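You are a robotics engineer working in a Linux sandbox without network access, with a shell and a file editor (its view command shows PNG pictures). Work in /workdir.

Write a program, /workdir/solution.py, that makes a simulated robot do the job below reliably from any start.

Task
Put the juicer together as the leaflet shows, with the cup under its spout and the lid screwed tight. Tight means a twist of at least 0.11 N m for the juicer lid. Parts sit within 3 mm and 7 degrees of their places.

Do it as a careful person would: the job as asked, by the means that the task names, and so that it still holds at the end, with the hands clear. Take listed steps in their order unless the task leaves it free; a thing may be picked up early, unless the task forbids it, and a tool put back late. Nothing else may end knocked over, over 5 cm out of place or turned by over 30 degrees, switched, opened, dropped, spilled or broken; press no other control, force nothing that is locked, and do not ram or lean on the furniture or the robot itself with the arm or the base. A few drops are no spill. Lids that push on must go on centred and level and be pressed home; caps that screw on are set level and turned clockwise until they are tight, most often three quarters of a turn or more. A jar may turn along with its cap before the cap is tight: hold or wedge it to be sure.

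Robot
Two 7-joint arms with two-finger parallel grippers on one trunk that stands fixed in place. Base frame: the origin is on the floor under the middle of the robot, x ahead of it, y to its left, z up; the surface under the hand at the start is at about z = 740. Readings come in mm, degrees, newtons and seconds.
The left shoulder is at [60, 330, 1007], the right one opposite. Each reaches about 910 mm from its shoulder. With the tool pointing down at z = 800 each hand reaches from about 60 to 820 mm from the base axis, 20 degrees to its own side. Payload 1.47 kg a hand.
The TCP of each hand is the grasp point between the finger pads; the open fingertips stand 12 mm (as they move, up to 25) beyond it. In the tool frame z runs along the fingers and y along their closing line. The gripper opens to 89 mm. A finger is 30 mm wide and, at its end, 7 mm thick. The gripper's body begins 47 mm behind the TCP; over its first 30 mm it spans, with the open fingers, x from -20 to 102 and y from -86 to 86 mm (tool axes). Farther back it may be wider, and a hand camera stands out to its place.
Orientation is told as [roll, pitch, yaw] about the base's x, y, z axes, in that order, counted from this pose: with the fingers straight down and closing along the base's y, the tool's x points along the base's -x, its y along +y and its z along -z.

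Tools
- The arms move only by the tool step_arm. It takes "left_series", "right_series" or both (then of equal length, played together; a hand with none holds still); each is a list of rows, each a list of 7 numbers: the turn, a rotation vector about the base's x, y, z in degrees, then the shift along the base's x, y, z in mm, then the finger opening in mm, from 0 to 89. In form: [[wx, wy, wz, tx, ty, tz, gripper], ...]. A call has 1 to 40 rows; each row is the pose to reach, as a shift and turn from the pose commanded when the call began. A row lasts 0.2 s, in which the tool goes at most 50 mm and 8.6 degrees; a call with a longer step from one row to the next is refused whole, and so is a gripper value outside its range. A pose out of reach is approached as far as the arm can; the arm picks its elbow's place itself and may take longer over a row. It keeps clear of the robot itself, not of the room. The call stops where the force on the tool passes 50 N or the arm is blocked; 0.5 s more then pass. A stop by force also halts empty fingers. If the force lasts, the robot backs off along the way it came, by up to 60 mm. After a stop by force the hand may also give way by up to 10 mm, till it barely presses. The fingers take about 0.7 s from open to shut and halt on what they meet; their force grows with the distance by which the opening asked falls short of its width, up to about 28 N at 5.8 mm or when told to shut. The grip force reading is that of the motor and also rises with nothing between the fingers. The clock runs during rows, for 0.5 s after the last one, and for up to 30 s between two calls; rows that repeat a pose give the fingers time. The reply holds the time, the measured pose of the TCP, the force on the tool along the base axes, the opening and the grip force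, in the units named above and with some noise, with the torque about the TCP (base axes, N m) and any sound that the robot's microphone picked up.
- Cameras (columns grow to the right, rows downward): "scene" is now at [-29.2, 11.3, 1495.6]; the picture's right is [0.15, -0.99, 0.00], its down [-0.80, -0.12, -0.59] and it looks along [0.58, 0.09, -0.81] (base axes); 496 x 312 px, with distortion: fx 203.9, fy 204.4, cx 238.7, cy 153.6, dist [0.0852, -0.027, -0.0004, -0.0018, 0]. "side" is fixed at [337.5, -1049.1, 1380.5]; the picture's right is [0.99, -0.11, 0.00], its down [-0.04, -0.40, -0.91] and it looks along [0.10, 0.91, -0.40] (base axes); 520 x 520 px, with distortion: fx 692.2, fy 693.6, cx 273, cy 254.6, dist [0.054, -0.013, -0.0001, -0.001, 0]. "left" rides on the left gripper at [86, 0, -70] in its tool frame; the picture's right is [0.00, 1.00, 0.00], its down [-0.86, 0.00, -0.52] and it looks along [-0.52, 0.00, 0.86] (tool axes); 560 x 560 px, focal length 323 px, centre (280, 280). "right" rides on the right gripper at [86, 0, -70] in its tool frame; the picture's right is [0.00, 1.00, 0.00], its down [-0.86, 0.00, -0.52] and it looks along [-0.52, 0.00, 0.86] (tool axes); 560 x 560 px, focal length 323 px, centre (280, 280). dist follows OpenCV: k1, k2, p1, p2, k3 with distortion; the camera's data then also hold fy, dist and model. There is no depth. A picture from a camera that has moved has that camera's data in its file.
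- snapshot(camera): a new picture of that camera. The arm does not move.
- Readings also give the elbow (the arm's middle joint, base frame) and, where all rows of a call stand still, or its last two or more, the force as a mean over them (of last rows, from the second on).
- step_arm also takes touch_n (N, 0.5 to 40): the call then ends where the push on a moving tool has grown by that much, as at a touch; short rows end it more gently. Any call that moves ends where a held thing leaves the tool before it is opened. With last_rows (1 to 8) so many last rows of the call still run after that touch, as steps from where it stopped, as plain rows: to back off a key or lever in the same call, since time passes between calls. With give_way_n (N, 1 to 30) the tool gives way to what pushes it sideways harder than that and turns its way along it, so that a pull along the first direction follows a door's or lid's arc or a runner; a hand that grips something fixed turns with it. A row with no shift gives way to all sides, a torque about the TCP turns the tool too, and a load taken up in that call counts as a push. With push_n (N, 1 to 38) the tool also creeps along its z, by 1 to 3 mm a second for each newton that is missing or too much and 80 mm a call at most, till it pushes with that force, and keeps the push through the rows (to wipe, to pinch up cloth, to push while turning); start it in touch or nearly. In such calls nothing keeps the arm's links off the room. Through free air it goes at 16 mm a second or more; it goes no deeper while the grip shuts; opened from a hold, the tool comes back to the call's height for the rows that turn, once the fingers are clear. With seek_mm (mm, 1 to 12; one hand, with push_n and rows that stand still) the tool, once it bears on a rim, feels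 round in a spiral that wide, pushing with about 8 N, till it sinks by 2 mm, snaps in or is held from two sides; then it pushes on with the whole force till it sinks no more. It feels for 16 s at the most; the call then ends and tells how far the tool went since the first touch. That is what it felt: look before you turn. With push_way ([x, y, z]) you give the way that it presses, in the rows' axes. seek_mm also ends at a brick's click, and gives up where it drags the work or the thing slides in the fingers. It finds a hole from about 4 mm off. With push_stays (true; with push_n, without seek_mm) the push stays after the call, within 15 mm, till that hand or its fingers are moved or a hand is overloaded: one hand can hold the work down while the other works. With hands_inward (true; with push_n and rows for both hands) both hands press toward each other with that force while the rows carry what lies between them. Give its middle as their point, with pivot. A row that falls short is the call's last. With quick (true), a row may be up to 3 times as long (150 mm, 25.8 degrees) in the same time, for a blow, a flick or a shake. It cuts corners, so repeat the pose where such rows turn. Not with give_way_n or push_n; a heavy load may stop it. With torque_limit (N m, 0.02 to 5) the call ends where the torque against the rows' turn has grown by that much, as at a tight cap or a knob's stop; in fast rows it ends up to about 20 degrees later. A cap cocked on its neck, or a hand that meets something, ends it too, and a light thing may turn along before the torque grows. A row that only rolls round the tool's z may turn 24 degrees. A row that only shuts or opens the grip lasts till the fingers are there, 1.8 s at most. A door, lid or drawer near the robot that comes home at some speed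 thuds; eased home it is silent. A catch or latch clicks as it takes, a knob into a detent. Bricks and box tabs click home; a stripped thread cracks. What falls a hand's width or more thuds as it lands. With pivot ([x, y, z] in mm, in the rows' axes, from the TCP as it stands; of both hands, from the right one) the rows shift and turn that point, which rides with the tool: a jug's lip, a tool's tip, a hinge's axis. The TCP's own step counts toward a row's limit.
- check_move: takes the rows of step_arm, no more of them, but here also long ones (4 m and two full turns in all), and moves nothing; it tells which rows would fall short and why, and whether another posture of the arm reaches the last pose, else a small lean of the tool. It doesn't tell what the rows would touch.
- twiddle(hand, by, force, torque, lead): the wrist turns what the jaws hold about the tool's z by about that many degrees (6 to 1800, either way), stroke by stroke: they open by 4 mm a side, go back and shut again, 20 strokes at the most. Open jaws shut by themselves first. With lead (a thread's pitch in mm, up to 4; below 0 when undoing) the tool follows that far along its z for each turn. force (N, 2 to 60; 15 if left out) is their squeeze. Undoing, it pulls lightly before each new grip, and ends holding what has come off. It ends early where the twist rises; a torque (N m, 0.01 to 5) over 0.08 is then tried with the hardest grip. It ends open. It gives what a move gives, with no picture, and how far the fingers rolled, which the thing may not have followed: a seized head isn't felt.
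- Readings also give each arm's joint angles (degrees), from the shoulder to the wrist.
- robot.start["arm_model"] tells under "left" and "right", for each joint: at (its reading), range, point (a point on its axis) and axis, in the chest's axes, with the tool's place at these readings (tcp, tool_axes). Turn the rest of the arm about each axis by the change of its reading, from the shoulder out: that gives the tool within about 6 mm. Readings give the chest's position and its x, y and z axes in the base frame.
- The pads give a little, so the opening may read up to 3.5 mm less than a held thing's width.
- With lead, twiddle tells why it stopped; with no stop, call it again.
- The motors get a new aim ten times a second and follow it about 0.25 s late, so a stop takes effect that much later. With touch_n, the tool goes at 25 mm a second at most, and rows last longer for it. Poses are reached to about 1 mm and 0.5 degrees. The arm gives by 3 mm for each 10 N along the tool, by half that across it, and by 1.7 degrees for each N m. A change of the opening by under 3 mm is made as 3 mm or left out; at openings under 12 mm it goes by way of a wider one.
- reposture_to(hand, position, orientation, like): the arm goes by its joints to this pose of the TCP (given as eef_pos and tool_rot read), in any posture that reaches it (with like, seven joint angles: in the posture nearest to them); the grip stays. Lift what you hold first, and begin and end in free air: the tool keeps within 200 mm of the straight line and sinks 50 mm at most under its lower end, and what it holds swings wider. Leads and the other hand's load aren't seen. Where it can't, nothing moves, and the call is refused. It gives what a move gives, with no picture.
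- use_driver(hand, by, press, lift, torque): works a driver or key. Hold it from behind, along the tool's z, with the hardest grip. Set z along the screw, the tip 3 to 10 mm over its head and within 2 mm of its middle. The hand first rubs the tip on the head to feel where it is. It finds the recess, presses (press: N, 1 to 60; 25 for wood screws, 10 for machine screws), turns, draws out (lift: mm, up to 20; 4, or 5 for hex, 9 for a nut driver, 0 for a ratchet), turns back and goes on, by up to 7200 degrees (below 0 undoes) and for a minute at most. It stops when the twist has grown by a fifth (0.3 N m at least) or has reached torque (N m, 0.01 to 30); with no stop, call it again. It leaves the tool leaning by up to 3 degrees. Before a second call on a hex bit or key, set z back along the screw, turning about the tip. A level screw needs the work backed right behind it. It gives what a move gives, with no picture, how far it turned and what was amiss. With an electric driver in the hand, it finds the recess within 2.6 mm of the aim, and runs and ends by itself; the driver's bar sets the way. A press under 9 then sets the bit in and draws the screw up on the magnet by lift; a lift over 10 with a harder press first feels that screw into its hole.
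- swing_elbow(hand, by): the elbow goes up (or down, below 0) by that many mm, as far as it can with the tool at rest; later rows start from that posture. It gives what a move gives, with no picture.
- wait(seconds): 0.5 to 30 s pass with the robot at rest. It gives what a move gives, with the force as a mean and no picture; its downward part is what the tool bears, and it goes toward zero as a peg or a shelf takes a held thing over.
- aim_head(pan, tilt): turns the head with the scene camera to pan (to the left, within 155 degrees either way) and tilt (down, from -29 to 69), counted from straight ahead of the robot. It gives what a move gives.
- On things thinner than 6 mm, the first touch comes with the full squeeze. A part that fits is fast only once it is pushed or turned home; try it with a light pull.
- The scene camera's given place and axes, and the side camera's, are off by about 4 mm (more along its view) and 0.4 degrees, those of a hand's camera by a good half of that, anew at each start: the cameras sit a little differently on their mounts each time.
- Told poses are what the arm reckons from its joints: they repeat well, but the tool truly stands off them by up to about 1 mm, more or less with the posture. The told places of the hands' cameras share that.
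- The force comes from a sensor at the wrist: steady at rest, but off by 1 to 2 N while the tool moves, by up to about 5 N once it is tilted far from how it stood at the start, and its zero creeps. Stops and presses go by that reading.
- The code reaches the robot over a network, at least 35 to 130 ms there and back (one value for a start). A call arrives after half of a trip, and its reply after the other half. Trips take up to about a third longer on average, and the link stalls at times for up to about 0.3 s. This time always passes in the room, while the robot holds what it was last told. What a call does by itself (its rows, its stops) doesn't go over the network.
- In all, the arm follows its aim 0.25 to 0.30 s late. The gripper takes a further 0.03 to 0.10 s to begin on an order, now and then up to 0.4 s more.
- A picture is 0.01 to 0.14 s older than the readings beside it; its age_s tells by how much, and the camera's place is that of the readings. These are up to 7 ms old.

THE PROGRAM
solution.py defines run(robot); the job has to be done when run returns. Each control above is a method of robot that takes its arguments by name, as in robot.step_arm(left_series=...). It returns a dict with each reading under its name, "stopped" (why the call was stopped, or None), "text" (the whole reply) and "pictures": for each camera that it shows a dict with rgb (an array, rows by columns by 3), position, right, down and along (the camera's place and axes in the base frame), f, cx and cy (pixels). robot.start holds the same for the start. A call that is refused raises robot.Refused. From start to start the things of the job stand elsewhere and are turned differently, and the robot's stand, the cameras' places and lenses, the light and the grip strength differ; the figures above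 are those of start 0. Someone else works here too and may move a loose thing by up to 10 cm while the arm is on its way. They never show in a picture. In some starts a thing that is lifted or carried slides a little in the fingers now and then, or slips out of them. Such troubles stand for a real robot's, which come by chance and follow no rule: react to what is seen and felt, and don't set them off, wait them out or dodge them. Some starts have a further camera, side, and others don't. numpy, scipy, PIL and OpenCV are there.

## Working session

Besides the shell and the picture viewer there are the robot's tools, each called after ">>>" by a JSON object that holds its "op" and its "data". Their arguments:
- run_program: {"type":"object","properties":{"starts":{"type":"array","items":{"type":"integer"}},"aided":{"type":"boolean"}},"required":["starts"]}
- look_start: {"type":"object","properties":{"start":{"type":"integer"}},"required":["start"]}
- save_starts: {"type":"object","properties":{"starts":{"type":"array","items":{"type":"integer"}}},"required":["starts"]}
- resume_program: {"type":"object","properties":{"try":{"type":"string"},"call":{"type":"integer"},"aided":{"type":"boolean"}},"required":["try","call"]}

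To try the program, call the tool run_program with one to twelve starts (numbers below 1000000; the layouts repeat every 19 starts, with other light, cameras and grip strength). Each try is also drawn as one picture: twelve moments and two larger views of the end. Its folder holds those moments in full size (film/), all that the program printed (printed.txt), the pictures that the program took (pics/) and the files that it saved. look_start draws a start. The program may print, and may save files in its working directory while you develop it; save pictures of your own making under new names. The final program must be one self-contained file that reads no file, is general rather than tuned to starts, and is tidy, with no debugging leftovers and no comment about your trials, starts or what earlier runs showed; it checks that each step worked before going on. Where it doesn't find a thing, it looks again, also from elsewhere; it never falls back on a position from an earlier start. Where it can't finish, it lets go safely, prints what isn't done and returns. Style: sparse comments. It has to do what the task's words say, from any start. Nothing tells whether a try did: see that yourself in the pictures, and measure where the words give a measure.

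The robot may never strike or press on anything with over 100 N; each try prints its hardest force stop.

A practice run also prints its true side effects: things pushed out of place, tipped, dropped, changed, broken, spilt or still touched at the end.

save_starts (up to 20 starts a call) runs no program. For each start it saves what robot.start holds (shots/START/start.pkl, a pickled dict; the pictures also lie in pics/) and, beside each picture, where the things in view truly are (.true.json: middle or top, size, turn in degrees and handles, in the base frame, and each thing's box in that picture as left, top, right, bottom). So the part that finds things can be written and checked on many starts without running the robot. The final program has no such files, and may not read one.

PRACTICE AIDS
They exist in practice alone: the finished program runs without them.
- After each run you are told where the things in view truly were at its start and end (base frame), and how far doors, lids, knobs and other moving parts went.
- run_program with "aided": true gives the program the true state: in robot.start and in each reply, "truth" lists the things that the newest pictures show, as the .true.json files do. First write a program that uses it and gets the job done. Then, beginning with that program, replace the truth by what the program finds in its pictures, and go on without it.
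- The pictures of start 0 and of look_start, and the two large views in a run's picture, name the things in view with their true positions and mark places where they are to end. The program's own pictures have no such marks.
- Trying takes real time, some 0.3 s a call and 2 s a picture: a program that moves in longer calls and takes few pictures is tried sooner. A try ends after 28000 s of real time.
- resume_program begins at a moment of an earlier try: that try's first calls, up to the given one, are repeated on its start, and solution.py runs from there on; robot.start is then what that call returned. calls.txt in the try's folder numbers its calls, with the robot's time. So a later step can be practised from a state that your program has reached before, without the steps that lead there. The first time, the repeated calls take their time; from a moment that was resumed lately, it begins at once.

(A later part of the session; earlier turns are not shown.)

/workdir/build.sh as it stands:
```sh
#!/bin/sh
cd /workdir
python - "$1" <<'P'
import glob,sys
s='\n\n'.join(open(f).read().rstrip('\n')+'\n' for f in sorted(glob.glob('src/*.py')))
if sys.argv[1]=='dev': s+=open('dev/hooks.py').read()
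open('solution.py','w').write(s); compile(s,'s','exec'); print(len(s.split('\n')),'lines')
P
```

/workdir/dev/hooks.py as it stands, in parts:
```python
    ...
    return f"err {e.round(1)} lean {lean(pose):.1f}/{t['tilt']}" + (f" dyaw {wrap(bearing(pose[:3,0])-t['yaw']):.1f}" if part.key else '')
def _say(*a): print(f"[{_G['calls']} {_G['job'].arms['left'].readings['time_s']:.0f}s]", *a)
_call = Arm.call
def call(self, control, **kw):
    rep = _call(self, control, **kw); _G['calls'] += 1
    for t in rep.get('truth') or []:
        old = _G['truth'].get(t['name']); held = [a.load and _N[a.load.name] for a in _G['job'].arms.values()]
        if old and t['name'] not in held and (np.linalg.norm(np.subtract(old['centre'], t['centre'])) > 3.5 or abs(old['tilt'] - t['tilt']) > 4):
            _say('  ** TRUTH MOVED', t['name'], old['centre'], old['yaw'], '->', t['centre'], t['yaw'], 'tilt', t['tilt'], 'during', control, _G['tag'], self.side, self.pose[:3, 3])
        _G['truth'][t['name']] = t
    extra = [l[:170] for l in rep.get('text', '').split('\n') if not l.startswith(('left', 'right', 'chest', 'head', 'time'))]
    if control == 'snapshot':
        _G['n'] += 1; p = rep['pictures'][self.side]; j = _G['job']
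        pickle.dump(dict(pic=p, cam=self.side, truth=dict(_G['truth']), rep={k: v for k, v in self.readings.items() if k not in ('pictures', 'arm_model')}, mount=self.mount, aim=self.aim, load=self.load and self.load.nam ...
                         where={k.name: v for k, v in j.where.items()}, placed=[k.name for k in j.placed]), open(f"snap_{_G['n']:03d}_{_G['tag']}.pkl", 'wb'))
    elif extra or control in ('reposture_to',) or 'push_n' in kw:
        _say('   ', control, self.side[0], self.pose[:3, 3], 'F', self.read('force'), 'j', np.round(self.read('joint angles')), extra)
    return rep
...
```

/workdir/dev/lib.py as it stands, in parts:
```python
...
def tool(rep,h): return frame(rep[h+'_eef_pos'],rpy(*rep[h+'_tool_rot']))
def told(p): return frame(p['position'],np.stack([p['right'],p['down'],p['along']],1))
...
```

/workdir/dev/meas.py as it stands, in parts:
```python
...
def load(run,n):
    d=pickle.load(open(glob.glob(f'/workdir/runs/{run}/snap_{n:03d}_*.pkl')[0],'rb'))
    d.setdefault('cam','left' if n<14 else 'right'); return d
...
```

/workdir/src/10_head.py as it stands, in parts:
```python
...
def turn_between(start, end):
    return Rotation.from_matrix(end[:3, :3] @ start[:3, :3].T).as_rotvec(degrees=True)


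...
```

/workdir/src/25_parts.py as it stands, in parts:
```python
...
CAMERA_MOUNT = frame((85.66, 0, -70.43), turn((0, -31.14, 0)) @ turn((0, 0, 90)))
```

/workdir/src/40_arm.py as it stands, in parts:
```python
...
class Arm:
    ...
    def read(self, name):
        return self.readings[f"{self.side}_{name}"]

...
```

>>> {"op": "run_program", "data": {"starts": [15], "aided": true}}

```text
start 15: the program crashed; ended at 67 s after 33 calls; force stops 0; side effects: jc cup is still touched; picture: runs/010_start15/film.png
truly, at the start (base frame, mm): juicer motor middle [491.0, 9.0, 816.0], turned 102.0 degrees; juice cup middle [563.0, -327.0, 782.0], turned 93.0 degrees; juicer bowl middle [489.0, 265.0, 782.0], turned 128.0 degrees; wiper cage middle [310.0, -22.0, 768.0], turned -161.0 degrees; juicer sieve middle [574.0, -196.0, 774.0], turned -82.0 degrees; juicer auger middle [273.0, 228.0, 778.0], turned -175.0 degrees; food pusher middle [458.0, -225.0, 786.0], turned -138.0 degrees; juicer lid middle [303.0, -251.0, 783.0], turned -4.0 degrees; juicer leaflet middle [779.0, -23.0, 873.0], turned -80.0 degrees
truly, at the end (base frame, mm): juicer motor middle [491.0, 9.0, 816.0], turned 102.0 degrees; juice cup middle [563.0, -327.0, 783.0], turned 93.0 degrees; juicer bowl middle [489.0, 265.0, 782.0], turned 128.0 degrees; wiper cage middle [310.0, -22.0, 768.0], turned -161.0 degrees; juicer sieve middle [574.0, -196.0, 774.0], turned -82.0 degrees; juicer auger middle [273.0, 228.0, 778.0], turned -175.0 degrees; food pusher middle [458.0, -225.0, 786.0], turned -138.0 degrees; juicer lid middle [303.0, -251.0, 783.0], turned -4.0 degrees; carrying handle middle [295.0, 635.0, 830.0], turned -90.0 degrees; lolly stick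 middle [345.0, 635.0, 809.0], turned -90.0 degrees; lolly stick middle [405.0, 635.0, 809.0], turned -90.0 degrees; juicer leaflet middle [779.0, -23.0, 873.0], turned -80.0 degrees; lolly stick middle [465.0, 635.0, 809.0], turned -90.0 degrees; lolly stick middle [525.0, 635.0, 809.0], turned -90.0 degrees; stick holder middle [420.0, 635.0, 780.0], turned -90.0 degrees; napkin middle [417.0, -741.0, 757.0], its own corners [[443.0, -654.0, 741.0], [443.0, -778.0, 756.0], [451.0, -893.0, 741.0], [324.0, -678.0, 741.0]], 35% lying open
]   ** TRUTH MOVED lolly stick [525.0, 635.0, 809.0] -90.0 -> [345.0, 635.0, 809.0] -90.0 tilt 0 during step_arm pick_cup right [ 562.3 -328.7  825.5]
[33 67s]   ** TRUTH MOVED lolly stick [345.0, 635.0, 809.0] -90.0 -> [405.0, 635.0, 809.0] -90.0 tilt 0 during step_arm pick_cup right [ 562.3 -328.7  825.5]
[33 67s]   ** TRUTH MOVED lolly stick [405.0, 635.0, 809.0] -90.0 -> [465.0, 635.0, 809.0] -90.0 tilt 0 during step_arm pick_cup right [ 562.3 -328.7  825.5]
[33 67s]   ** TRUTH MOVED lolly stick [465.0, 635.0, 809.0] -90.0 -> [525.0, 635.0, 809.0] -90.0 tilt 0 during step_arm pick_cup right [ 562.3 -328.7  825.5]
Traceback (most recent call last):
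  File "solution.py", line 1142, in run
    _run(robot); print('real', round(_time.time() - t), 'cpu', round(_time.process_time()))
    ~~~~^^^^^^^
  File "solution.py", line 1067, in run
    job.assemble()
    ~~~~~~~~~~~~^^
  File "solution.py", line 1059, in assemble
    if not any(self.attempt(part) for _ in range(6)):
           ~~~^^^^^^^^^^^^^^^^^^^^^^^^^^^^^^^^^^^^^^
  File "solution.py", line 1059, in <genexpr>
    if not any(self.attempt(part) for _ in range(6)):
               ~~~~~~~~~~~~^^^^^^
  File "solution.py", line 1118, in outer
    try: r = inner(self, *a, **k)
             ~~~~~^^^^^^^^^^^^^^^
  File "solution.py", line 1041, in attempt
    if not self.pick(part, *plan[1:]):
           ~~~~~~~~~^^^^^^^^^^^^^^^^^
  File "solution.py", line 1118, in outer
    try: r = inner(self, *a, **k)
             ~~~~~^^^^^^^^^^^^^^^
  File "solution.py", line 934, in pick
    arm.set_fingers(part.grip.hold)
    ~~~~~~~~~~~~~~~^^^^^^^^^^^^^^^^
  File "solution.py", line 635, in set_fingers
    self.follow([self.aim] * 2)
    ~~~~~~~~~~~^^^^^^^^^^^^^^^^
  File "solution.py", line 610, in follow
    self.call("step_arm", **{f"{self.side}_series": np.round(rows, 3).tolist()}, **limits)
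    ~~~~~~~~~^^^^^^^^^^^^^^^^^^^^^^^^^^^^^^^^^^^^^^^^^^^^^^^^^^^^^^^^^^^^^^^^^^^^^^^^^^^^^
  File "solution.py", line 1097, in call
    if old and t['name'] not in held and (np.linalg.norm(np.subtract(old['centre'], t['centre'])) > 3.5 or abs(old['tilt'] - t['tilt']) > 4):
                                                                                                               ~~~^^^^^^^^
KeyError: 'tilt'
```

```bash
cd /workdir && wc -l src/* && sed -i "s/        old = _G\['truth'\].get(t\['name'\]); held/        if t['name'] not in _N.values(): continue\n        old = _G['truth'].get(t['name']); held/" dev/hooks.py && ./build.sh dev && grep -v TRUTH runs/010_start15/printed.txt | head -30
```

```text
   87 src/10_head.py
  113 src/20_shapes.py
   90 src/25_parts.py
  184 src/30_vision.py
  189 src/40_arm.py
  112 src/50_plan.py
  288 src/60_job.py
 1063 total
1144 lines
[3 10s]     reposture_to r [ 320.3 -480.2 1120.1] F [0.3, 0.1, -0.2] j [ -30.  -33.   -0.  122.   -0.   91. -110.] []
[16 39s]     reposture_to r [ 480.3 -360.5 1129.5] F [0.2, -0.1, -0.2] j [ -4. -10.   0. 101.  -0.  89.  86.] []
[20 45s]     reposture_to r [ 480.2  -80.  1129.9] F [0.1, 0.0, -0.3] j [ 25.   4.   6.  86.  -0.  91. 111.] []
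[26 54s] survey motor [500. -31.] err [ 0.4  0.3 -0.4] lean 0.0/0 dyaw 0.1
[26 54s] survey cup [ 562. -328.] err [-1.3 -1.4  0.3] lean 0.0/0
[26 54s] survey bowl [503. 246.] err [-0.5  0.4 -0.4] lean 0.0/0 dyaw -0.6
[26 54s] survey cage [311. -22.] err [ 1.  -0.  -0.4] lean 0.0/0
[26 54s] survey sieve [ 574. -197.] err [ 0.3 -0.9 -1.1] lean 0.0/0
[26 54s] survey auger [273. 230.] err [-0.   1.9 -0.1] lean 0.0/0
[26 54s] survey lid [ 302. -252.] err [-0.5 -1.3  0.1] lean 0.0/0
[26 54s] survey pusher [ 458. -227.] err [-0.3 -1.6 -0.4] lean 0.0/0
[26 54s] PICK cup right yaw -80 tilt 0 roll -100 room 414
[30 62s]   locate #6 sup 0.72/146 err [-0.5 -1.6  1.3] lean 0.0/0
Traceback (most recent call last):
  File "solution.py", line 1142, in run
    _run(robot); print('real', round(_time.time() - t), 'cpu', round(_time.process_time()))
    ~~~~^^^^^^^
  File "solution.py", line 1067, in run
    job.assemble()
    ~~~~~~~~~~~~^^
  File "solution.py", line 1059, in assemble
    if not any(self.attempt(part) for _ in range(6)):
           ~~~^^^^^^^^^^^^^^^^^^^^^^^^^^^^^^^^^^^^^^
  File "solution.py", line 1059, in <genexpr>
    if not any(self.attempt(part) for _ in range(6)):
               ~~~~~~~~~~~~^^^^^^
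```

>>> {"op": "run_program", "data": {"starts": [15], "aided": true}}

```text
start 15: the program ran to its end; ended at 354 s after 205 calls; force stops 0; side effects: none; picture: runs/011_start15/film.png
truly, at the start (base frame, mm): juicer motor middle [491.0, 9.0, 816.0], turned 102.0 degrees; juice cup middle [563.0, -327.0, 782.0], turned 93.0 degrees; juicer bowl middle [489.0, 265.0, 782.0], turned 128.0 degrees; wiper cage middle [310.0, -22.0, 768.0], turned -161.0 degrees; juicer sieve middle [574.0, -196.0, 774.0], turned -82.0 degrees; juicer auger middle [273.0, 228.0, 778.0], turned -175.0 degrees; food pusher middle [458.0, -225.0, 786.0], turned -138.0 degrees; juicer lid middle [303.0, -251.0, 783.0], turned -4.0 degrees; juicer leaflet middle [779.0, -23.0, 873.0], turned -80.0 degrees
truly, at the end (base frame, mm): juicer motor middle [492.0, 9.0, 816.0], turned 102.0 degrees; juice cup middle [478.0, 78.0, 794.0], turned 94.0 degrees; juicer bowl middle [495.0, -7.0, 902.0], turned 101.0 degrees; wiper cage middle [500.0, -31.0, 893.0], turned -151.0 degrees; juicer sieve middle [500.0, -31.0, 899.0], turned -62.0 degrees; juicer auger middle [500.0, -31.0, 907.0], turned 175.0 degrees; food pusher middle [499.0, -30.0, 1001.0], turned -116.0 degrees; juicer lid middle [499.0, -31.0, 978.0], turned 108.0 degrees; carrying handle middle [295.0, 635.0, 830.0], turned -90.0 degrees; lolly stick middle [345.0, 635.0, 809.0], turned -90.0 degrees; lolly stick middle [405.0, 635.0, 809.0], turned -90.0 degrees; lolly stick middle [465.0, 635.0, 809.0], turned -90.0 degrees; lolly stick middle [525.0, 635.0, 809.0], turned -90.0 degrees; stick holder middle [420.0, 635.0, 780.0], turned -90.0 degrees
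serted [ 0.2 -0.2  0.8] F [-1.0, 0.5, 2.6]
[151 245s]   seated #26 sup 0.58/76 [-0.7 -1.   3.1] err [-1.  -0.6  3.2] lean 0.5/0 TRUE [0.5 1.1] [869.0, 945.0]
[151 245s] PICK lid left yaw 20 tilt 0 roll -93 room 262
[153 249s]     reposture_to l [ 302.7 -251.4 1025.4] F [-0.3, -0.2, -0.4] j [ 66.  34.   2.  60.  -1.  86. -92.] []
[154 251s]   ** TRUTH MOVED juicer lid [303.0, -251.0, 783.0] -4.0 -> [293.0, -311.0, 783.0] -2.0 tilt 0 during step_arm pick_lid left [ 302.8 -251.8  877.4]
[155 252s]   ** TRUTH MOVED juicer lid [293.0, -311.0, 783.0] -2.0 -> [292.0, -317.0, 783.0] -2.0 tilt 0 during wait pick_lid left [ 303.  -251.8  877.8]
[156 252s]   locate #27 sup 0.22/216 err [-0.3  0.6  1.3] lean 0.0/0
[156 252s] PICK lid right yaw -80 tilt 0 roll -97 room 562
[160 263s]     reposture_to l [ 319.5  480.1 1120.4] F [-0.3, 0.0, -0.3] j [-30. -33.   0. 122.   0.  91. -90.] []
[164 269s]   locate #28 sup 0.65/222 err [-1.   0.   0.7] lean 0.0/0
[170 277s]   hold #29 sup 0.65/163 in hand [-0.1  0.  77.9] gap 48.8 err [-0.3 -0.1  0.2] lean 0.1/0 aim [-0.3 -0.1  0.4] j3 -12.7
[174 283s]   hold #30 sup 0.66/164 in hand [ 0.1  0.1 77.9] gap 48.8 err [-0.1 -0.3  0.5] lean 0.3/0 aim [-0.1  0.2 -0.1] j3 2.6
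[174 283s]   stack #30 sup 0.82/144 err [ 0.1 -0.1 -0.5] lean 0.0/0 dyaw 0.3
[176 287s]   inserted [-0.   1.1  4.4] F [-0.5, 0.2, 2.6]
[177 288s]     step_arm r [ 499.9  -30.8 1015.8] F [-1.1, 0.7, 5.7] j [ 30.  11.   5.  96.  -0.  74. -88.] []
[178 315s]     twiddle r [ 499.9  -31.4 1012. ] F [-0.1, 0.2, 0.3] j [ 27.  11.   8.  96.  -2.  73. -41.] ['fingers rolled: 273.0', 'strokes: 4', 'stopped: the twist at the wrist rose to the torque asked for']
[183 320s]   seated #31 sup 0.69/223 [-0.  -0.6 -0.7] err [ 0.8 -1.  -1.7] lean 0.3/0 TRUE [-1.5  0.1] [934.0, 1021.0]
[183 320s] PICK pusher right yaw -90 tilt 0 roll -75 room 465
[187 325s]   locate #32 sup 0.71/145 err [-0.3 -1.  -0.4] lean 0.0/0
[193 333s]   hold #33 sup 0.74/102 in hand [ -1.2  -0.7 101. ] gap 22.0 err [ 0.2 -1.9 -1.1] lean 0.3/0 aim [-0.4  0.4 -0.1] j3 -1.6
[197 339s]   hold #34 sup 0.67/103 in hand [ -0.5  -0.7 100.9] gap 22.0 err [ 0.4 -1.5 -0.8] lean 0.7/0 aim [ 0.   0.2 -0. ] j3 9.8
[197 339s]   stack #34 sup 0.75/382 err [-1.1 -0.9 -1.2] lean 0.0/0 dyaw 0.1
[199 344s]   inserted [-0.2  0.6 -0.1] F [0.6, 0.1, 2.6]
[204 349s]   seated #35 sup 0.72/117 [ 0.7 -0.   0.8] err [ 0.7 -1.3 -0.5] lean 1.0/0 TRUE [-1.5  1.1] [955.0, 1047.0]
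The juicer is assembled and its lid is tight.
real 179 cpu 14
```

```bash
cd /workdir && cat runs/011_start15/printed.txt | cut -c1-230 | head -75
```

```text
[3 10s]     reposture_to r [ 320.2 -479.8 1120.2] F [0.0, 0.1, -0.4] j [ -30.  -33.    0.  122.   -0.   91. -110.] []
[16 39s]     reposture_to r [ 479.9 -360.2 1129.7] F [0.0, 0.2, 0.0] j [ -5. -10.   1. 101.   0.  89.  86.] []
[20 45s]     reposture_to r [ 479.9  -79.7 1129.9] F [0.0, 0.2, -0.4] j [ 28.   4.   3.  86.  -0.  91. 111.] []
[26 54s] survey motor [500. -31.] err [ 0.4  0.3 -0.4] lean 0.0/0 dyaw 0.1
[26 54s] survey cup [ 562. -328.] err [-1.3 -1.4  0.3] lean 0.0/0
[26 54s] survey bowl [504. 246.] err [-0.3 -0.1 -0.4] lean 0.0/0 dyaw -0.5
[26 54s] survey cage [311. -22.] err [ 0.9 -0.  -0.6] lean 0.0/0
[26 54s] survey sieve [ 574. -197.] err [ 0.3 -0.7 -1.1] lean 0.0/0
[26 54s] survey auger [273. 230.] err [ 0.2  1.6 -0.1] lean 0.0/0
[26 54s] survey lid [ 303. -252.] err [ 0.1 -0.8  0. ] lean 0.0/0
[26 54s] survey pusher [ 457. -226.] err [-0.6 -1.1 -0.1] lean 0.0/0
[26 54s] PICK cup right yaw -80 tilt 0 roll -100 room 414
[30 62s]   locate #6 sup 0.77/146 err [-0.6 -1.7  1.3] lean 0.0/0
[36 70s]   hold #7 sup 0.76/106 in hand [ 0.1 -0.2 85.5] gap 56.8 err [ 0.1 -1.8  0.4] lean 0.3/0 aim [-0.2 -0.   0.1] j3 -9.6
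[40 76s]   hold #8 sup 0.75/105 in hand [ 0.5 -0.  85.2] gap 56.8 err [ 0.5 -0.4  0.3] lean 0.1/0 aim [-0.4 -0.5 -0.2] j3 8.5
[40 76s]   stack #8 sup 0.97/66 err [ 0.6 -0.7 -0.2] lean 0.0/0 dyaw 0.1
[45 84s]   hold #9 sup 0.70/109 in hand [ 0.7  0.  85. ] gap 56.8 err [ 0.6 -1.4  0.7] lean 0.7/0 aim [-0.   0.2  0.2] j3 8.6
[45 84s]   stack #9 sup 0.72/101 err [ 1.1 -0.6 -0.8] lean 0.0/0 dyaw 0.4
[47 88s]     step_arm r [478.1  77.  837.8] F [0.2, -0.2, 0.4] j [ 37.  30.   8.  98.  -6.  53. -54.] ["stopped in row 8 (right hand): the force on the tool changed by as much as was asked; the commanded pose now lies on the row's
[47 88s]   inserted [0.8 0.7 1.6] F [0.2, -0.2, 0.4]
[52 93s]   seated #10 sup 0.89/146 [0.5 2.  1.7] err [ 0.7 -0.1  1.4] lean 1.1/0 TRUE [0.3 0.5] [752.0, 837.0]
[52 93s] PICK bowl right yaw -62 tilt 0 roll -63 room 147
[57 98s]   locate #11 sup 0.61/344 err [ 0.8 -0.9 -0.6] lean 0.0/0 dyaw -0.2
[63 106s]   hold #12 sup 0.61/250 in hand [-1.1 54.  91.5] gap 4.8 err [ 1.2 -0.7 -0.8] lean 0.5/0 dyaw 0.3 aim [-0.4 -1.  -0.4] j3 13.9
[67 111s]   hold #13 sup 0.61/250 in hand [-1.4 53.7 91.9] gap 4.8 err [ 0.6 -1.9 -1.5] lean 0.1/0 dyaw 0.1 aim [-0.7 -0.3 -0. ] j3 7.6
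[67 111s]   stack #13 sup 0.63/232 err [ 0.8  0.3 -0.4] lean 0.0/0 dyaw 0.2
[69 116s]   inserted [-0.2 -0.9 -0.9] F [0.7, -0.3, 1.3]
[74 121s]   seated #14 sup 0.65/347 [-0.2  0.  -0.6] err [ 1.  -0.5 -1. ] lean 0.3/0 dyaw 0.3 TRUE [-0.5  0.6] [860.0, 944.0]
[74 121s] PICK cage left yaw 20 tilt 0 roll -105 room 487
[77 129s]     reposture_to r [ 319.6 -480.2 1120.6] F [0.3, -0.1, -0.1] j [-28. -33.  -1. 122.  -1.  92. -59.] []
[83 142s]   locate #15 sup 0.78/341 err [ 0.2  0.8 -0.2] lean 0.0/0
[86 147s]   ** TRUTH MOVED wiper cage [310.0, -22.0, 768.0] -161.0 -> [309.0, -22.0, 773.0] -161.0 tilt 2 during step_arm pick_cage left [310.2 -22.3 804.4]
[89 150s]   hold #16 sup 0.62/265 in hand [ 1.9  0.1 58.6] gap 80.0 err [-0.9  0.6  0.4] lean 2.0/2 aim [-0.   0.1 -0.9] j3 -15.7
[93 155s]   hold #17 sup 0.57/265 in hand [ 1.8  0.1 58.8] gap 80.0 err [0.4 0.1 0.4] lean 0.3/0 aim [ 0.2 -0.3 -0. ] j3 -25.6
[93 155s]   stack #17 sup 0.73/169 err [0.2 1.5 0.2] lean 0.0/0 dyaw 0.0
[96 162s]   inserted [-0.1 -0.2 -0.1] F [-0.4, -0.1, 0.6]
[101 167s]   seated #18 sup 0.83/215 [-0.2 -0.4  0.1] err [-0.3  0.2  0.3] lean 0.5/0 TRUE [0.5 1.1] [865.0, 921.0]
[101 167s] PICK sieve right yaw -90 tilt 0 roll -75 room 392
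[104 176s]     reposture_to l [ 320.   480.2 1120.2] F [0.0, -0.3, 0.0] j [ -29.  -33.   -0.  122.   -0.   91. -110.] []
[106 181s]     reposture_to r [ 574.5 -197.1 1120.3] F [0.2, 0.0, 0.0] j [ 14.  13.   1.  76.  -0.  92. -75.] []
[109 184s]   locate #19 sup 0.91/167 err [-0.2 -1.3 -0.2] lean 0.0/0
[115 192s]   hold #20 sup 0.92/120 in hand [-0.1  0.1 74.5] gap 71.6 err [-0.2 -1.6  0.4] lean 0.1/0 aim [0.1 0.1 0. ] j3 2.0
[119 196s]   hold #21 sup 0.89/120 in hand [-0.1  0.  74.5] gap 71.6 err [ 0.4 -1.9  0.2] lean 0.0/0 aim [-0.1 -0.2 -0. ] j3 11.2
[119 196s]   stack #21 sup 0.83/161 err [ 0.1 -0.  -0.4] lean 0.0/0 dyaw -0.9
[122 203s]   inserted [0.5 0.  0.8] F [0.0, 0.1, 1.1]
[127 209s]   seated #22 sup 0.83/144 [ 0.4 -0.1  0.4] err [ 0.1 -1.3 -0.1] lean 0.2/0 TRUE [0.5 1.1] [865.0, 933.0]
[127 209s] PICK auger left yaw 30 tilt 0 roll -125 room 552
[133 219s]   locate #23 sup 0.73/75 err [-0.   0.3  0.7] lean 0.0/0
[139 227s]   hold #24 sup 0.59/53 in hand [ 0.9  0.2 87.1] gap 16.0 err [-1.3 -0.5  1. ] lean 0.5/0 aim [-0.8  0.4 -0.1] j3 24.2
[143 233s]   hold #25 sup 0.57/53 in hand [-0.4 -0.2 87.4] gap 16.0 err [-0.9 -0.4  0.6] lean 0.9/1 aim [-0.2 -0.5  0.3] j3 40.2
[143 233s]   stack #25 sup 0.65/339 err [0.2 1.2 0.1] lean 0.0/0 dyaw 0.0
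[146 239s]   inserted [ 0.2 -0.2  0.8] F [-1.0, 0.5, 2.6]
[151 245s]   seated #26 sup 0.58/76 [-0.7 -1.   3.1] err [-1.  -0.6  3.2] lean 0.5/0 TRUE [0.5 1.1] [869.0, 945.0]
[151 245s] PICK lid left yaw 20 tilt 0 roll -93 room 262
[153 249s]     reposture_to l [ 302.7 -251.4 1025.4] F [-0.3, -0.2, -0.4] j [ 66.  34.   2.  60.  -1.  86. -92.] []
[154 251s]   ** TRUTH MOVED juicer lid [303.0, -251.0, 783.0] -4.0 -> [293.0, -311.0, 783.0] -2.0 tilt 0 during step_arm pick_lid left [ 302.8 -251.8  877.4]
[155 252s]   ** TRUTH MOVED juicer lid [293.0, -311.0, 783.0] -2.0 -> [292.0, -317.0, 783.0] -2.0 tilt 0 during wait pick_lid left [ 303.  -251.8  877.8]
[156 252s]   locate #27 sup 0.22/216 err [-0.3  0.6  1.3] lean 0.0/0
[156 252s] PICK lid right yaw -80 tilt 0 roll -97 room 562
[160 263s]     reposture_to l [ 319.5  480.1 1120.4] F [-0.3, 0.0, -0.3] j [-30. -33.   0. 122.   0.  91. -90.] []
[164 269s]   locate #28 sup 0.65/222 err [-1.   0.   0.7] lean 0.0/0
[170 277s]   hold #29 sup 0.65/163 in hand [-0.1  0.  77.9] gap 48.8 err [-0.3 -0.1  0.2] lean 0.1/0 aim [-0.3 -0.1  0.4] j3 -12.7
[174 283s]   hold #30 sup 0.66/164 in hand [ 0.1  0.1 77.9] gap 48.8 err [-0.1 -0.3  0.5] lean 0.3/0 aim [-0.1  0.2 -0.1] j3 2.6
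[174 283s]   stack #30 sup 0.82/144 err [ 0.1 -0.1 -0.5] lean 0.0/0 dyaw 0.3
[176 287s]   inserted [-0.   1.1  4.4] F [-0.5, 0.2, 2.6]
[177 288s]     step_arm r [ 499.9  -30.8 1015.8] F [-1.1, 0.7, 5.7] j [ 30.  11.   5.  96.  -0.  74. -88.] []
[178 315s]     twiddle r [ 499.9  -31.4 1012. ] F [-0.1, 0.2, 0.3] j [ 27.  11.   8.  96.  -2.  73. -41.] ['fingers rolled: 273.0', 'strokes: 4', 'stopped: the twist at the wrist rose to the torque asked for']
[183 320s]   seated #31 sup 0.69/223 [-0.  -0.6 -0.7] err [ 0.8 -1.  -1.7] lean 0.3/0 TRUE [-1.5  0.1] [934.0, 1021.0]
[183 320s] PICK pusher right yaw -90 tilt 0 roll -75 room 465
[187 325s]   locate #32 sup 0.71/145 err [-0.3 -1.  -0.4] lean 0.0/0
[193 333s]   hold #33 sup 0.74/102 in hand [ -1.2  -0.7 101. ] gap 22.0 err [ 0.2 -1.9 -1.1] lean 0.3/0 aim [-0.4  0.4 -0.1] j3 -1.6
[197 339s]   hold #34 sup 0.67/103 in hand [ -0.5  -0.7 100.9] gap 22.0 err [ 0.4 -1.5 -0.8] lean 0.7/0 aim [ 0.   0.2 -0. ] j3 9.8
[197 339s]   stack #34 sup 0.75/382 err [-1.1 -0.9 -1.2] lean 0.0/0 dyaw 0.1
[199 344s]   inserted [-0.2  0.6 -0.1] F [0.6, 0.1, 2.6]
[204 349s]   seated #35 sup 0.72/117 [ 0.7 -0.   0.8] err [ 0.7 -1.3 -0.5] lean 1.0/0 TRUE [-1.5  1.1] [955.0, 1047.0]
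```

View /workdir/runs/011_start15/film.png

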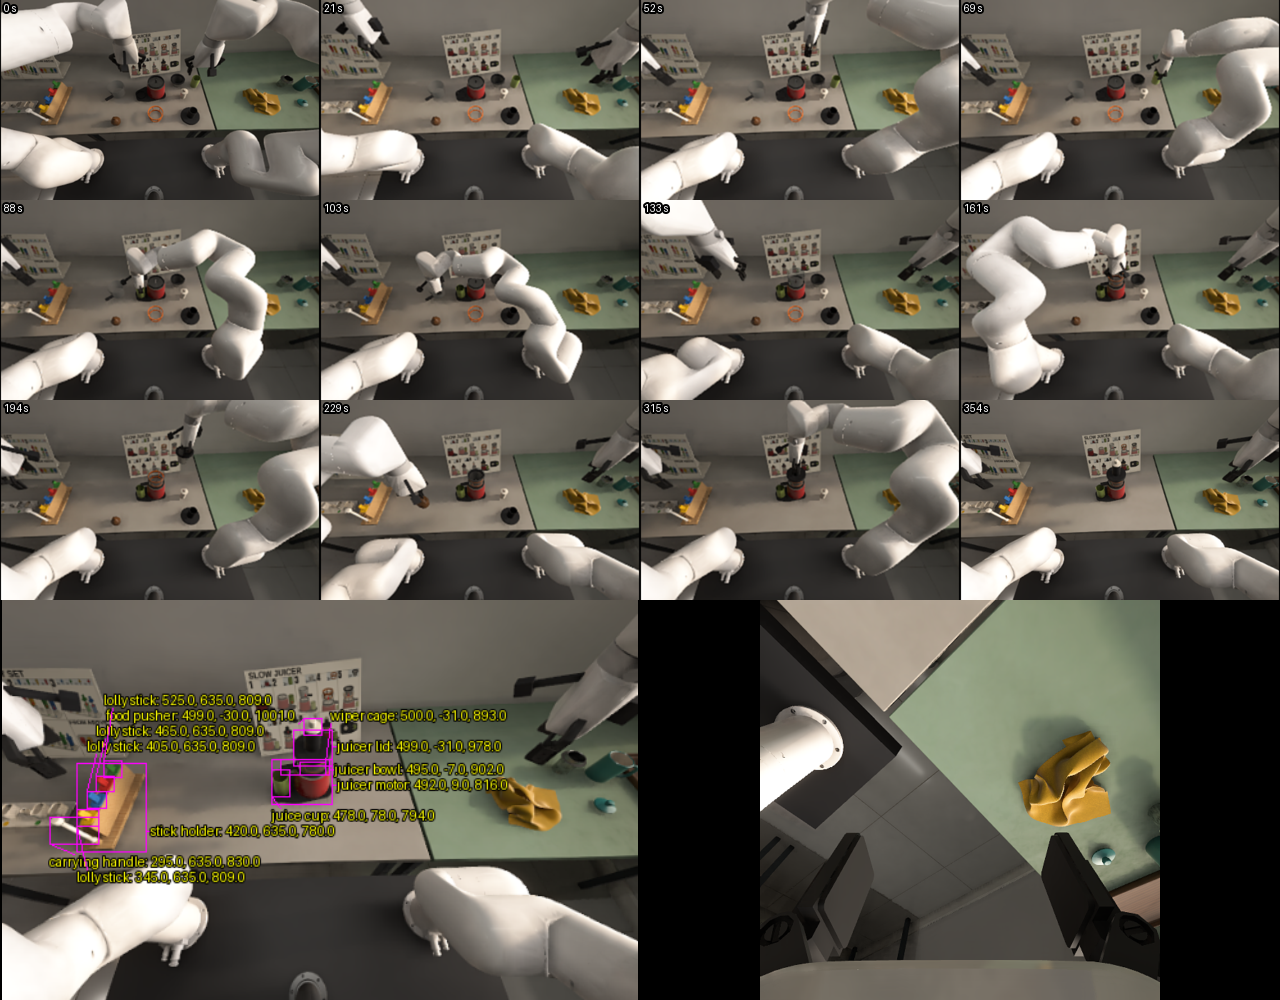

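```bash
cd /workdir && python - <<'E'
s=open('dev/hooks.py').read()
s=s.replace('''s]", *a)''','''s]", *a, file=open('log.txt', 'a'))''').replace("l[:170]","l[:260]")
open('dev/hooks.py','w').write(s)
E
./build.sh dev; grep -h "stopped in" runs/011_start15/printed.txt | cut -c1-400; cat > /tmp/t10.py <<'E'
exec(open('/workdir/dev/lib.py').read())
A=CAMERA_MOUNT[:3,:3]
for n in range(1,36,2):
    d=meas.load('011_start15',n); h=d['cam']; T=tool(d['rep'],h); rel=np.linalg.inv(T)@told(d['pic'])
    print(n,h,d['rep'][h+'_tool_rot'],(A.T@(rel-CAMERA_MOUNT)[:3,3]).round(1),(A.T@turn_between(CAMERA_MOUNT,rel)).round(2))
E
python /tmp/t10.py
```

```text
1144 lines
[47 88s]     step_arm r [478.1  77.  837.8] F [0.2, -0.2, 0.4] j [ 37.  30.   8.  98.  -6.  53. -54.] ["stopped in row 8 (right hand): the force on the tool changed by as much as was asked; the commanded pose now lies on the row's line, as far along as the tool got"]
1 left [-0.1, -0.1, -90.2] [ 0.9 -0.8 -0.1] [-0.06  0.03  0.11]
3 right [-0.1, 0.1, 89.8] [-0.  -1.3 -0.7] [ 0.07 -0.06 -0.02]
5 right [0.0, 0.1, -90.2] [-0.1  0.  -0.1] [-0.1   0.06  0.05]
7 right [0.0, 0.0, -79.8] [-0.2  0.2  0.3] [-0.05  0.04  0.04]
9 right [0.0, -0.3, -77.6] [-0.2  0.   0.1] [-0.1   0.02  0.1 ]
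11 right [-0.3, 0.0, -62.5] [-0.2 -0.1  0.2] [-0.1   0.03  0.09]
13 right [-0.3, 0.3, -87.0] [-0.  -0.1  0.2] [-0.13  0.06  0.05]
15 left [0.0, 0.2, 20.0] [0.4 0.5 0.7] [-0.12 -0.13 -0.09]
17 left [-0.1, -1.6, 32.4] [0.5 0.5 0.7] [ 0.01 -0.16 -0.01]
19 right [-0.1, -0.2, -90.2] [-0.2 -0.1 -0. ] [-0.07  0.04  0.04]
21 right [-0.1, -0.2, -68.2] [ 0.  -0.6  0.2] [-0.17  0.01  0.08]
23 left [0.0, 0.0, 29.9] [0.3 0.5 0.4] [-0.08 -0.12 -0.01]
25 left [0.0, -0.6, 21.0] [0.5 0.3 0.8] [-0.04 -0.07 -0.04]
27 left [0.2, 0.0, 19.8] [0.3 0.3 0.5] [-0.11 -0.09 -0.05]
29 right [0.0, 0.0, -79.8] [ 0.2 -0.  -0.1] [-0.07  0.02  0.06]
31 right [0.0, 0.0, -104.0] [-0.2  0.   0.3] [-0.07  0.12  0.1 ]
33 right [0.2, 0.0, -90.2] [-0.4  0.2  0.2] [-0.07  0.06  0.03]
35 right [0.4, -0.7, -67.9] [-0.5 -0.3  0.1] [-0.1   0.02  0.04]
```

>>> {"op": "run_program", "data": {"starts": [0,1,2,3,4,5], "aided": true}}

```text
start 0: the program ran to its end; ended at 186 s after 107 calls; force stops 0; side effects: none; picture: runs/012_start0/film.png
truly, at the start (base frame, mm): juicer motor middle [583.0, 166.0, 816.0], turned 15.0 degrees; juice cup middle [530.0, -259.0, 782.0], turned -52.0 degrees; juicer bowl middle [576.0, 374.0, 782.0], turned -98.0 degrees; wiper cage middle [389.0, 101.0, 768.0], turned -178.0 degrees; juicer sieve middle [640.0, -125.0, 774.0], turned -145.0 degrees; juicer auger middle [363.0, 249.0, 778.0], turned 169.0 degrees; food pusher middle [384.0, -33.0, 786.0], turned -19.0 degrees; juicer lid middle [373.0, -218.0, 783.0], turned -33.0 degrees
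truly, at the end (base frame, mm): juicer motor middle [583.0, 166.0, 816.0], turned 15.0 degrees; juice cup middle [650.0, 185.0, 794.0], turned -126.0 degrees; juicer bowl middle [567.0, 162.0, 902.0], turned 14.0 degrees; wiper cage middle [544.0, 157.0, 893.0], turned -163.0 degrees; juicer sieve middle [640.0, -126.0, 774.0], turned -146.0 degrees; juicer auger middle [363.0, 249.0, 778.0], turned 169.0 degrees; food pusher middle [384.0, -33.0, 786.0], turned -19.0 degrees; juicer lid middle [373.0, -218.0, 783.0], turned -33.0 degrees; carrying handle middle [395.0, 685.0, 830.0], turned -90.0 degrees; juicer leaflet middle [890.0, 163.0, 873.0], turned -83.0 degrees; lolly stick middle [445.0, 685.0, 809.0], turned -90.0 degrees; lolly stick middle [505.0, 685.0, 809.0], turned -90.0 degrees; lolly stick middle [565.0, 685.0, 809.0], turned -90.0 degrees
Stopped: the sieve does not show in the fingers.
Not in place: sieve, auger, lid, pusher.
real 82 cpu 9

start 1: the program ran to its end; ended at 64 s after 31 calls; force stops 0; side effects: none; picture: runs/012_start1/film.png
truly, at the start (base frame, mm): juicer motor middle [566.0, 142.0, 816.0], turned -8.0 degrees; juice cup middle [786.0, -247.0, 782.0], turned 17.0 degrees; juicer bowl middle [609.0, 394.0, 782.0], turned -88.0 degrees; wiper cage middle [461.0, 365.0, 768.0], turned 162.0 degrees; juicer sieve middle [639.0, -142.0, 774.0], turned -96.0 degrees; juicer auger middle [390.0, 148.0, 778.0], turned -159.0 degrees; food pusher middle [495.0, -260.0, 786.0], turned -57.0 degrees; juicer lid middle [379.0, -106.0, 783.0], turned 61.0 degrees
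truly, at the end (base frame, mm): juicer motor middle [566.0, 142.0, 816.0], turned -8.0 degrees; juice cup middle [844.0, -278.0, 782.0], turned 17.0 degrees; juicer bowl middle [609.0, 394.0, 782.0], turned -88.0 degrees; wiper cage middle [461.0, 365.0, 768.0], turned 162.0 degrees; juicer sieve middle [639.0, -142.0, 774.0], turned -96.0 degrees; juicer auger middle [390.0, 148.0, 778.0], turned -159.0 degrees; food pusher middle [495.0, -260.0, 786.0], turned -57.0 degrees; juicer lid middle [379.0, -106.0, 783.0], turned 61.0 degrees; carrying handle middle [395.0, 685.0, 830.0], turned -90.0 degrees; lolly stick middle [445.0, 685.0, 809.0], turned -90.0 degrees; juicer leaflet middle [826.0, 154.0, 873.0], turned -83.0 degrees; lolly stick middle [505.0, 685.0, 809.0], turned -90.0 degrees; lolly stick middle [565.0, 685.0, 809.0], turned -90.0 degrees
Stopped: the cup is not in the fingers.
Not in place: cup, bowl, cage, sieve, auger, lid, pusher.
real 37 cpu 8

start 2: the program ran to its end; ended at 200 s after 120 calls; force stops 0; side effects: none; picture: runs/012_start2/film.png
truly, at the start (base frame, mm): juicer motor middle [390.0, 82.0, 816.0], turned -48.0 degrees; juice cup middle [630.0, -156.0, 782.0], turned -140.0 degrees; juicer bowl middle [482.0, 289.0, 782.0], turned -7.0 degrees; wiper cage middle [309.0, 322.0, 768.0], turned 63.0 degrees; juicer sieve middle [453.0, -123.0, 774.0], turned -88.0 degrees; juicer auger middle [340.0, 440.0, 778.0], turned -86.0 degrees; food pusher middle [387.0, -249.0, 786.0], turned -158.0 degrees; juicer lid middle [308.0, -130.0, 783.0], turned 172.0 degrees
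truly, at the end (base frame, mm): juicer motor middle [390.0, 82.0, 816.0], turned -48.0 degrees; juice cup middle [436.0, 31.0, 794.0], turned -111.0 degrees; juicer bowl middle [379.0, 94.0, 902.0], turned -46.0 degrees; wiper cage middle [362.0, 112.0, 893.0], turned 36.0 degrees; juicer sieve middle [363.0, 113.0, 899.0], turned -67.0 degrees; juicer auger middle [340.0, 440.0, 778.0], turned -86.0 degrees; food pusher middle [387.0, -249.0, 786.0], turned -158.0 degrees; juicer lid middle [308.0, -130.0, 783.0], turned 172.0 degrees; carrying handle middle [295.0, 685.0, 830.0], turned -90.0 degrees; lolly stick middle [345.0, 685.0, 809.0], turned -90.0 degrees; lolly stick middle [405.0, 685.0, 809.0], turned -90.0 degrees; lolly stick middle [465.0, 685.0, 809.0], turned -90.0 degrees; juicer leaflet middle [731.0, 167.0, 873.0], turned -95.0 degrees; lolly stick middle [525.0, 685.0, 809.0], turned -90.0 degrees; stick holder middle [420.0, 685.0, 780.0], turned -90.0 degrees
Stopped: the sieve does not show in the fingers.
Not in place: sieve, auger, lid, pusher.
real 100 cpu 10

start 3: the program ran to its end; ended at 175 s after 103 calls; force stops 0; side effects: none; picture: runs/012_start3/film.png
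truly, at the start (base frame, mm): juicer motor middle [534.0, 56.0, 816.0], turned 2.0 degrees; juice cup middle [596.0, -308.0, 782.0], turned 89.0 degrees; juicer bowl middle [544.0, 294.0, 782.0], turned -62.0 degrees; wiper cage middle [326.0, 134.0, 768.0], turned -143.0 degrees; juicer sieve middle [658.0, -157.0, 774.0], turned -72.0 degrees; juicer auger middle [396.0, 384.0, 778.0], turned -170.0 degrees; food pusher middle [443.0, -322.0, 786.0], turned -90.0 degrees; juicer lid middle [425.0, -117.0, 783.0], turned -77.0 degrees
truly, at the end (base frame, mm): juicer motor middle [534.0, 56.0, 816.0], turned 2.0 degrees; juice cup middle [604.0, 58.0, 794.0], turned 120.0 degrees; juicer bowl middle [518.0, 56.0, 902.0], turned 3.0 degrees; wiper cage middle [494.0, 55.0, 893.0], turned -141.0 degrees; juicer sieve middle [658.0, -160.0, 774.0], turned -72.0 degrees; juicer auger middle [396.0, 384.0, 778.0], turned -170.0 degrees; food pusher middle [443.0, -322.0, 786.0], turned -90.0 degrees; juicer lid middle [425.0, -117.0, 783.0], turned -77.0 degrees; carrying handle middle [345.0, 635.0, 830.0], turned -90.0 degrees; lolly stick middle [395.0, 635.0, 809.0], turned -90.0 degrees; juicer leaflet middle [803.0, 160.0, 873.0], turned -96.0 degrees; lolly stick middle [455.0, 635.0, 809.0], turned -90.0 degrees; lolly stick middle [515.0, 635.0, 809.0], turned -90.0 degrees; stick holder middle [470.0, 635.0, 780.0], turned -90.0 degrees; lolly stick middle [575.0, 635.0, 809.0], turned -90.0 degrees
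Stopped: the sieve does not show in the fingers.
Not in place: sieve, auger, lid, pusher.
real 79 cpu 9

start 4: the program ran to its end; ended at 186 s after 106 calls; force stops 0; side effects: none; picture: runs/012_start4/film.png
truly, at the start (base frame, mm): juicer motor middle [608.0, -19.0, 816.0], turned 5.0 degrees; juice cup middle [587.0, -389.0, 782.0], turned -86.0 degrees; juicer bowl middle [561.0, 191.0, 782.0], turned -125.0 degrees; wiper cage middle [416.0, -22.0, 768.0], turned -104.0 degrees; juicer sieve middle [676.0, -204.0, 774.0], turned 89.0 degrees; juicer auger middle [401.0, 357.0, 778.0], turned -59.0 degrees; food pusher middle [410.0, -339.0, 786.0], turned 101.0 degrees; juicer lid middle [462.0, -218.0, 783.0], turned -74.0 degrees
truly, at the end (base frame, mm): juicer motor middle [608.0, -19.0, 816.0], turned 5.0 degrees; juice cup middle [677.0, -13.0, 794.0], turned -41.0 degrees; juicer bowl middle [592.0, -21.0, 902.0], turned 4.0 degrees; wiper cage middle [568.0, -23.0, 893.0], turned -119.0 degrees; juicer sieve middle [676.0, -205.0, 774.0], turned 89.0 degrees; juicer auger middle [401.0, 357.0, 778.0], turned -59.0 degrees; food pusher middle [410.0, -339.0, 786.0], turned 101.0 degrees; juicer lid middle [462.0, -218.0, 783.0], turned -74.0 degrees; juicer leaflet middle [879.0, 24.0, 873.0], turned -94.0 degrees; carrying handle middle [395.0, 585.0, 830.0], turned -90.0 degrees; lolly stick middle [445.0, 585.0, 809.0], turned -90.0 degrees; lolly stick middle [505.0, 585.0, 809.0], turned -90.0 degrees; lolly stick middle [565.0, 585.0, 809.0], turned -90.0 degrees; stick holder middle [520.0, 585.0, 780.0], turned -90.0 degrees; lolly stick middle [625.0, 585.0, 809.0], turned -90.0 degrees
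Stopped: the sieve does not show in the fingers.
Not in place: sieve, auger, lid, pusher.
real 90 cpu 9

start 5: the program ran to its end; ended at 187 s after 100 calls; force stops 0; side effects: none; picture: runs/012_start5/film.png
truly, at the start (base frame, mm): juicer motor middle [559.0, 85.0, 816.0], turned 15.0 degrees; juice cup middle [679.0, -282.0, 782.0], turned -46.0 degrees; juicer bowl middle [701.0, 373.0, 782.0], turned 0.0 degrees; wiper cage middle [427.0, 283.0, 768.0], turned 99.0 degrees; juicer sieve middle [671.0, -151.0, 774.0], turned -103.0 degrees; juicer auger middle [481.0, 519.0, 778.0], turned 71.0 degrees; food pusher middle [513.0, -305.0, 786.0], turned 175.0 degrees; juicer lid middle [505.0, -155.0, 783.0], turned -59.0 degrees; napkin middle [567.0, -691.0, 757.0], its own corners [[593.0, -604.0, 741.0], [593.0, -728.0, 756.0], [601.0, -842.0, 741.0], [474.0, -628.0, 741.0]], 35% lying open; infuser lid middle [530.0, -960.0, 755.0], turned -90.0 degrees; tea infuser middle [690.0, -905.0, 777.0], turned -90.0 degrees
truly, at the end (base frame, mm): juicer motor middle [559.0, 85.0, 816.0], turned 15.0 degrees; juice cup middle [627.0, 103.0, 794.0], turned -114.0 degrees; juicer bowl middle [701.0, 372.0, 782.0], turned -1.0 degrees; wiper cage middle [427.0, 283.0, 768.0], turned 99.0 degrees; juicer sieve middle [671.0, -151.0, 774.0], turned -103.0 degrees; juicer auger middle [481.0, 519.0, 778.0], turned 71.0 degrees; food pusher middle [513.0, -305.0, 786.0], turned 175.0 degrees; juicer lid middle [505.0, -155.0, 783.0], turned -59.0 degrees; juicer leaflet middle [903.0, 71.0, 873.0], turned -102.0 degrees; lolly stick middle [615.0, 685.0, 809.0], turned -90.0 degrees; lolly stick middle [555.0, 685.0, 809.0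], turned -90.0 degrees; stick holder middle [570.0, 685.0, 780.0], turned -90.0 degrees; lolly stick middle [495.0, 685.0, 809.0], turned -90.0 degrees; carrying handle middle [445.0, 685.0, 830.0], turned -90.0 degrees
Stopped: the left arm did not get through: stopped in row 5 (left hand): the held thing left the tool; the commanded pose is now the measured one.
Not in place: bowl, cage, sieve, auger, lid, pusher.
real 96 cpu 19
```

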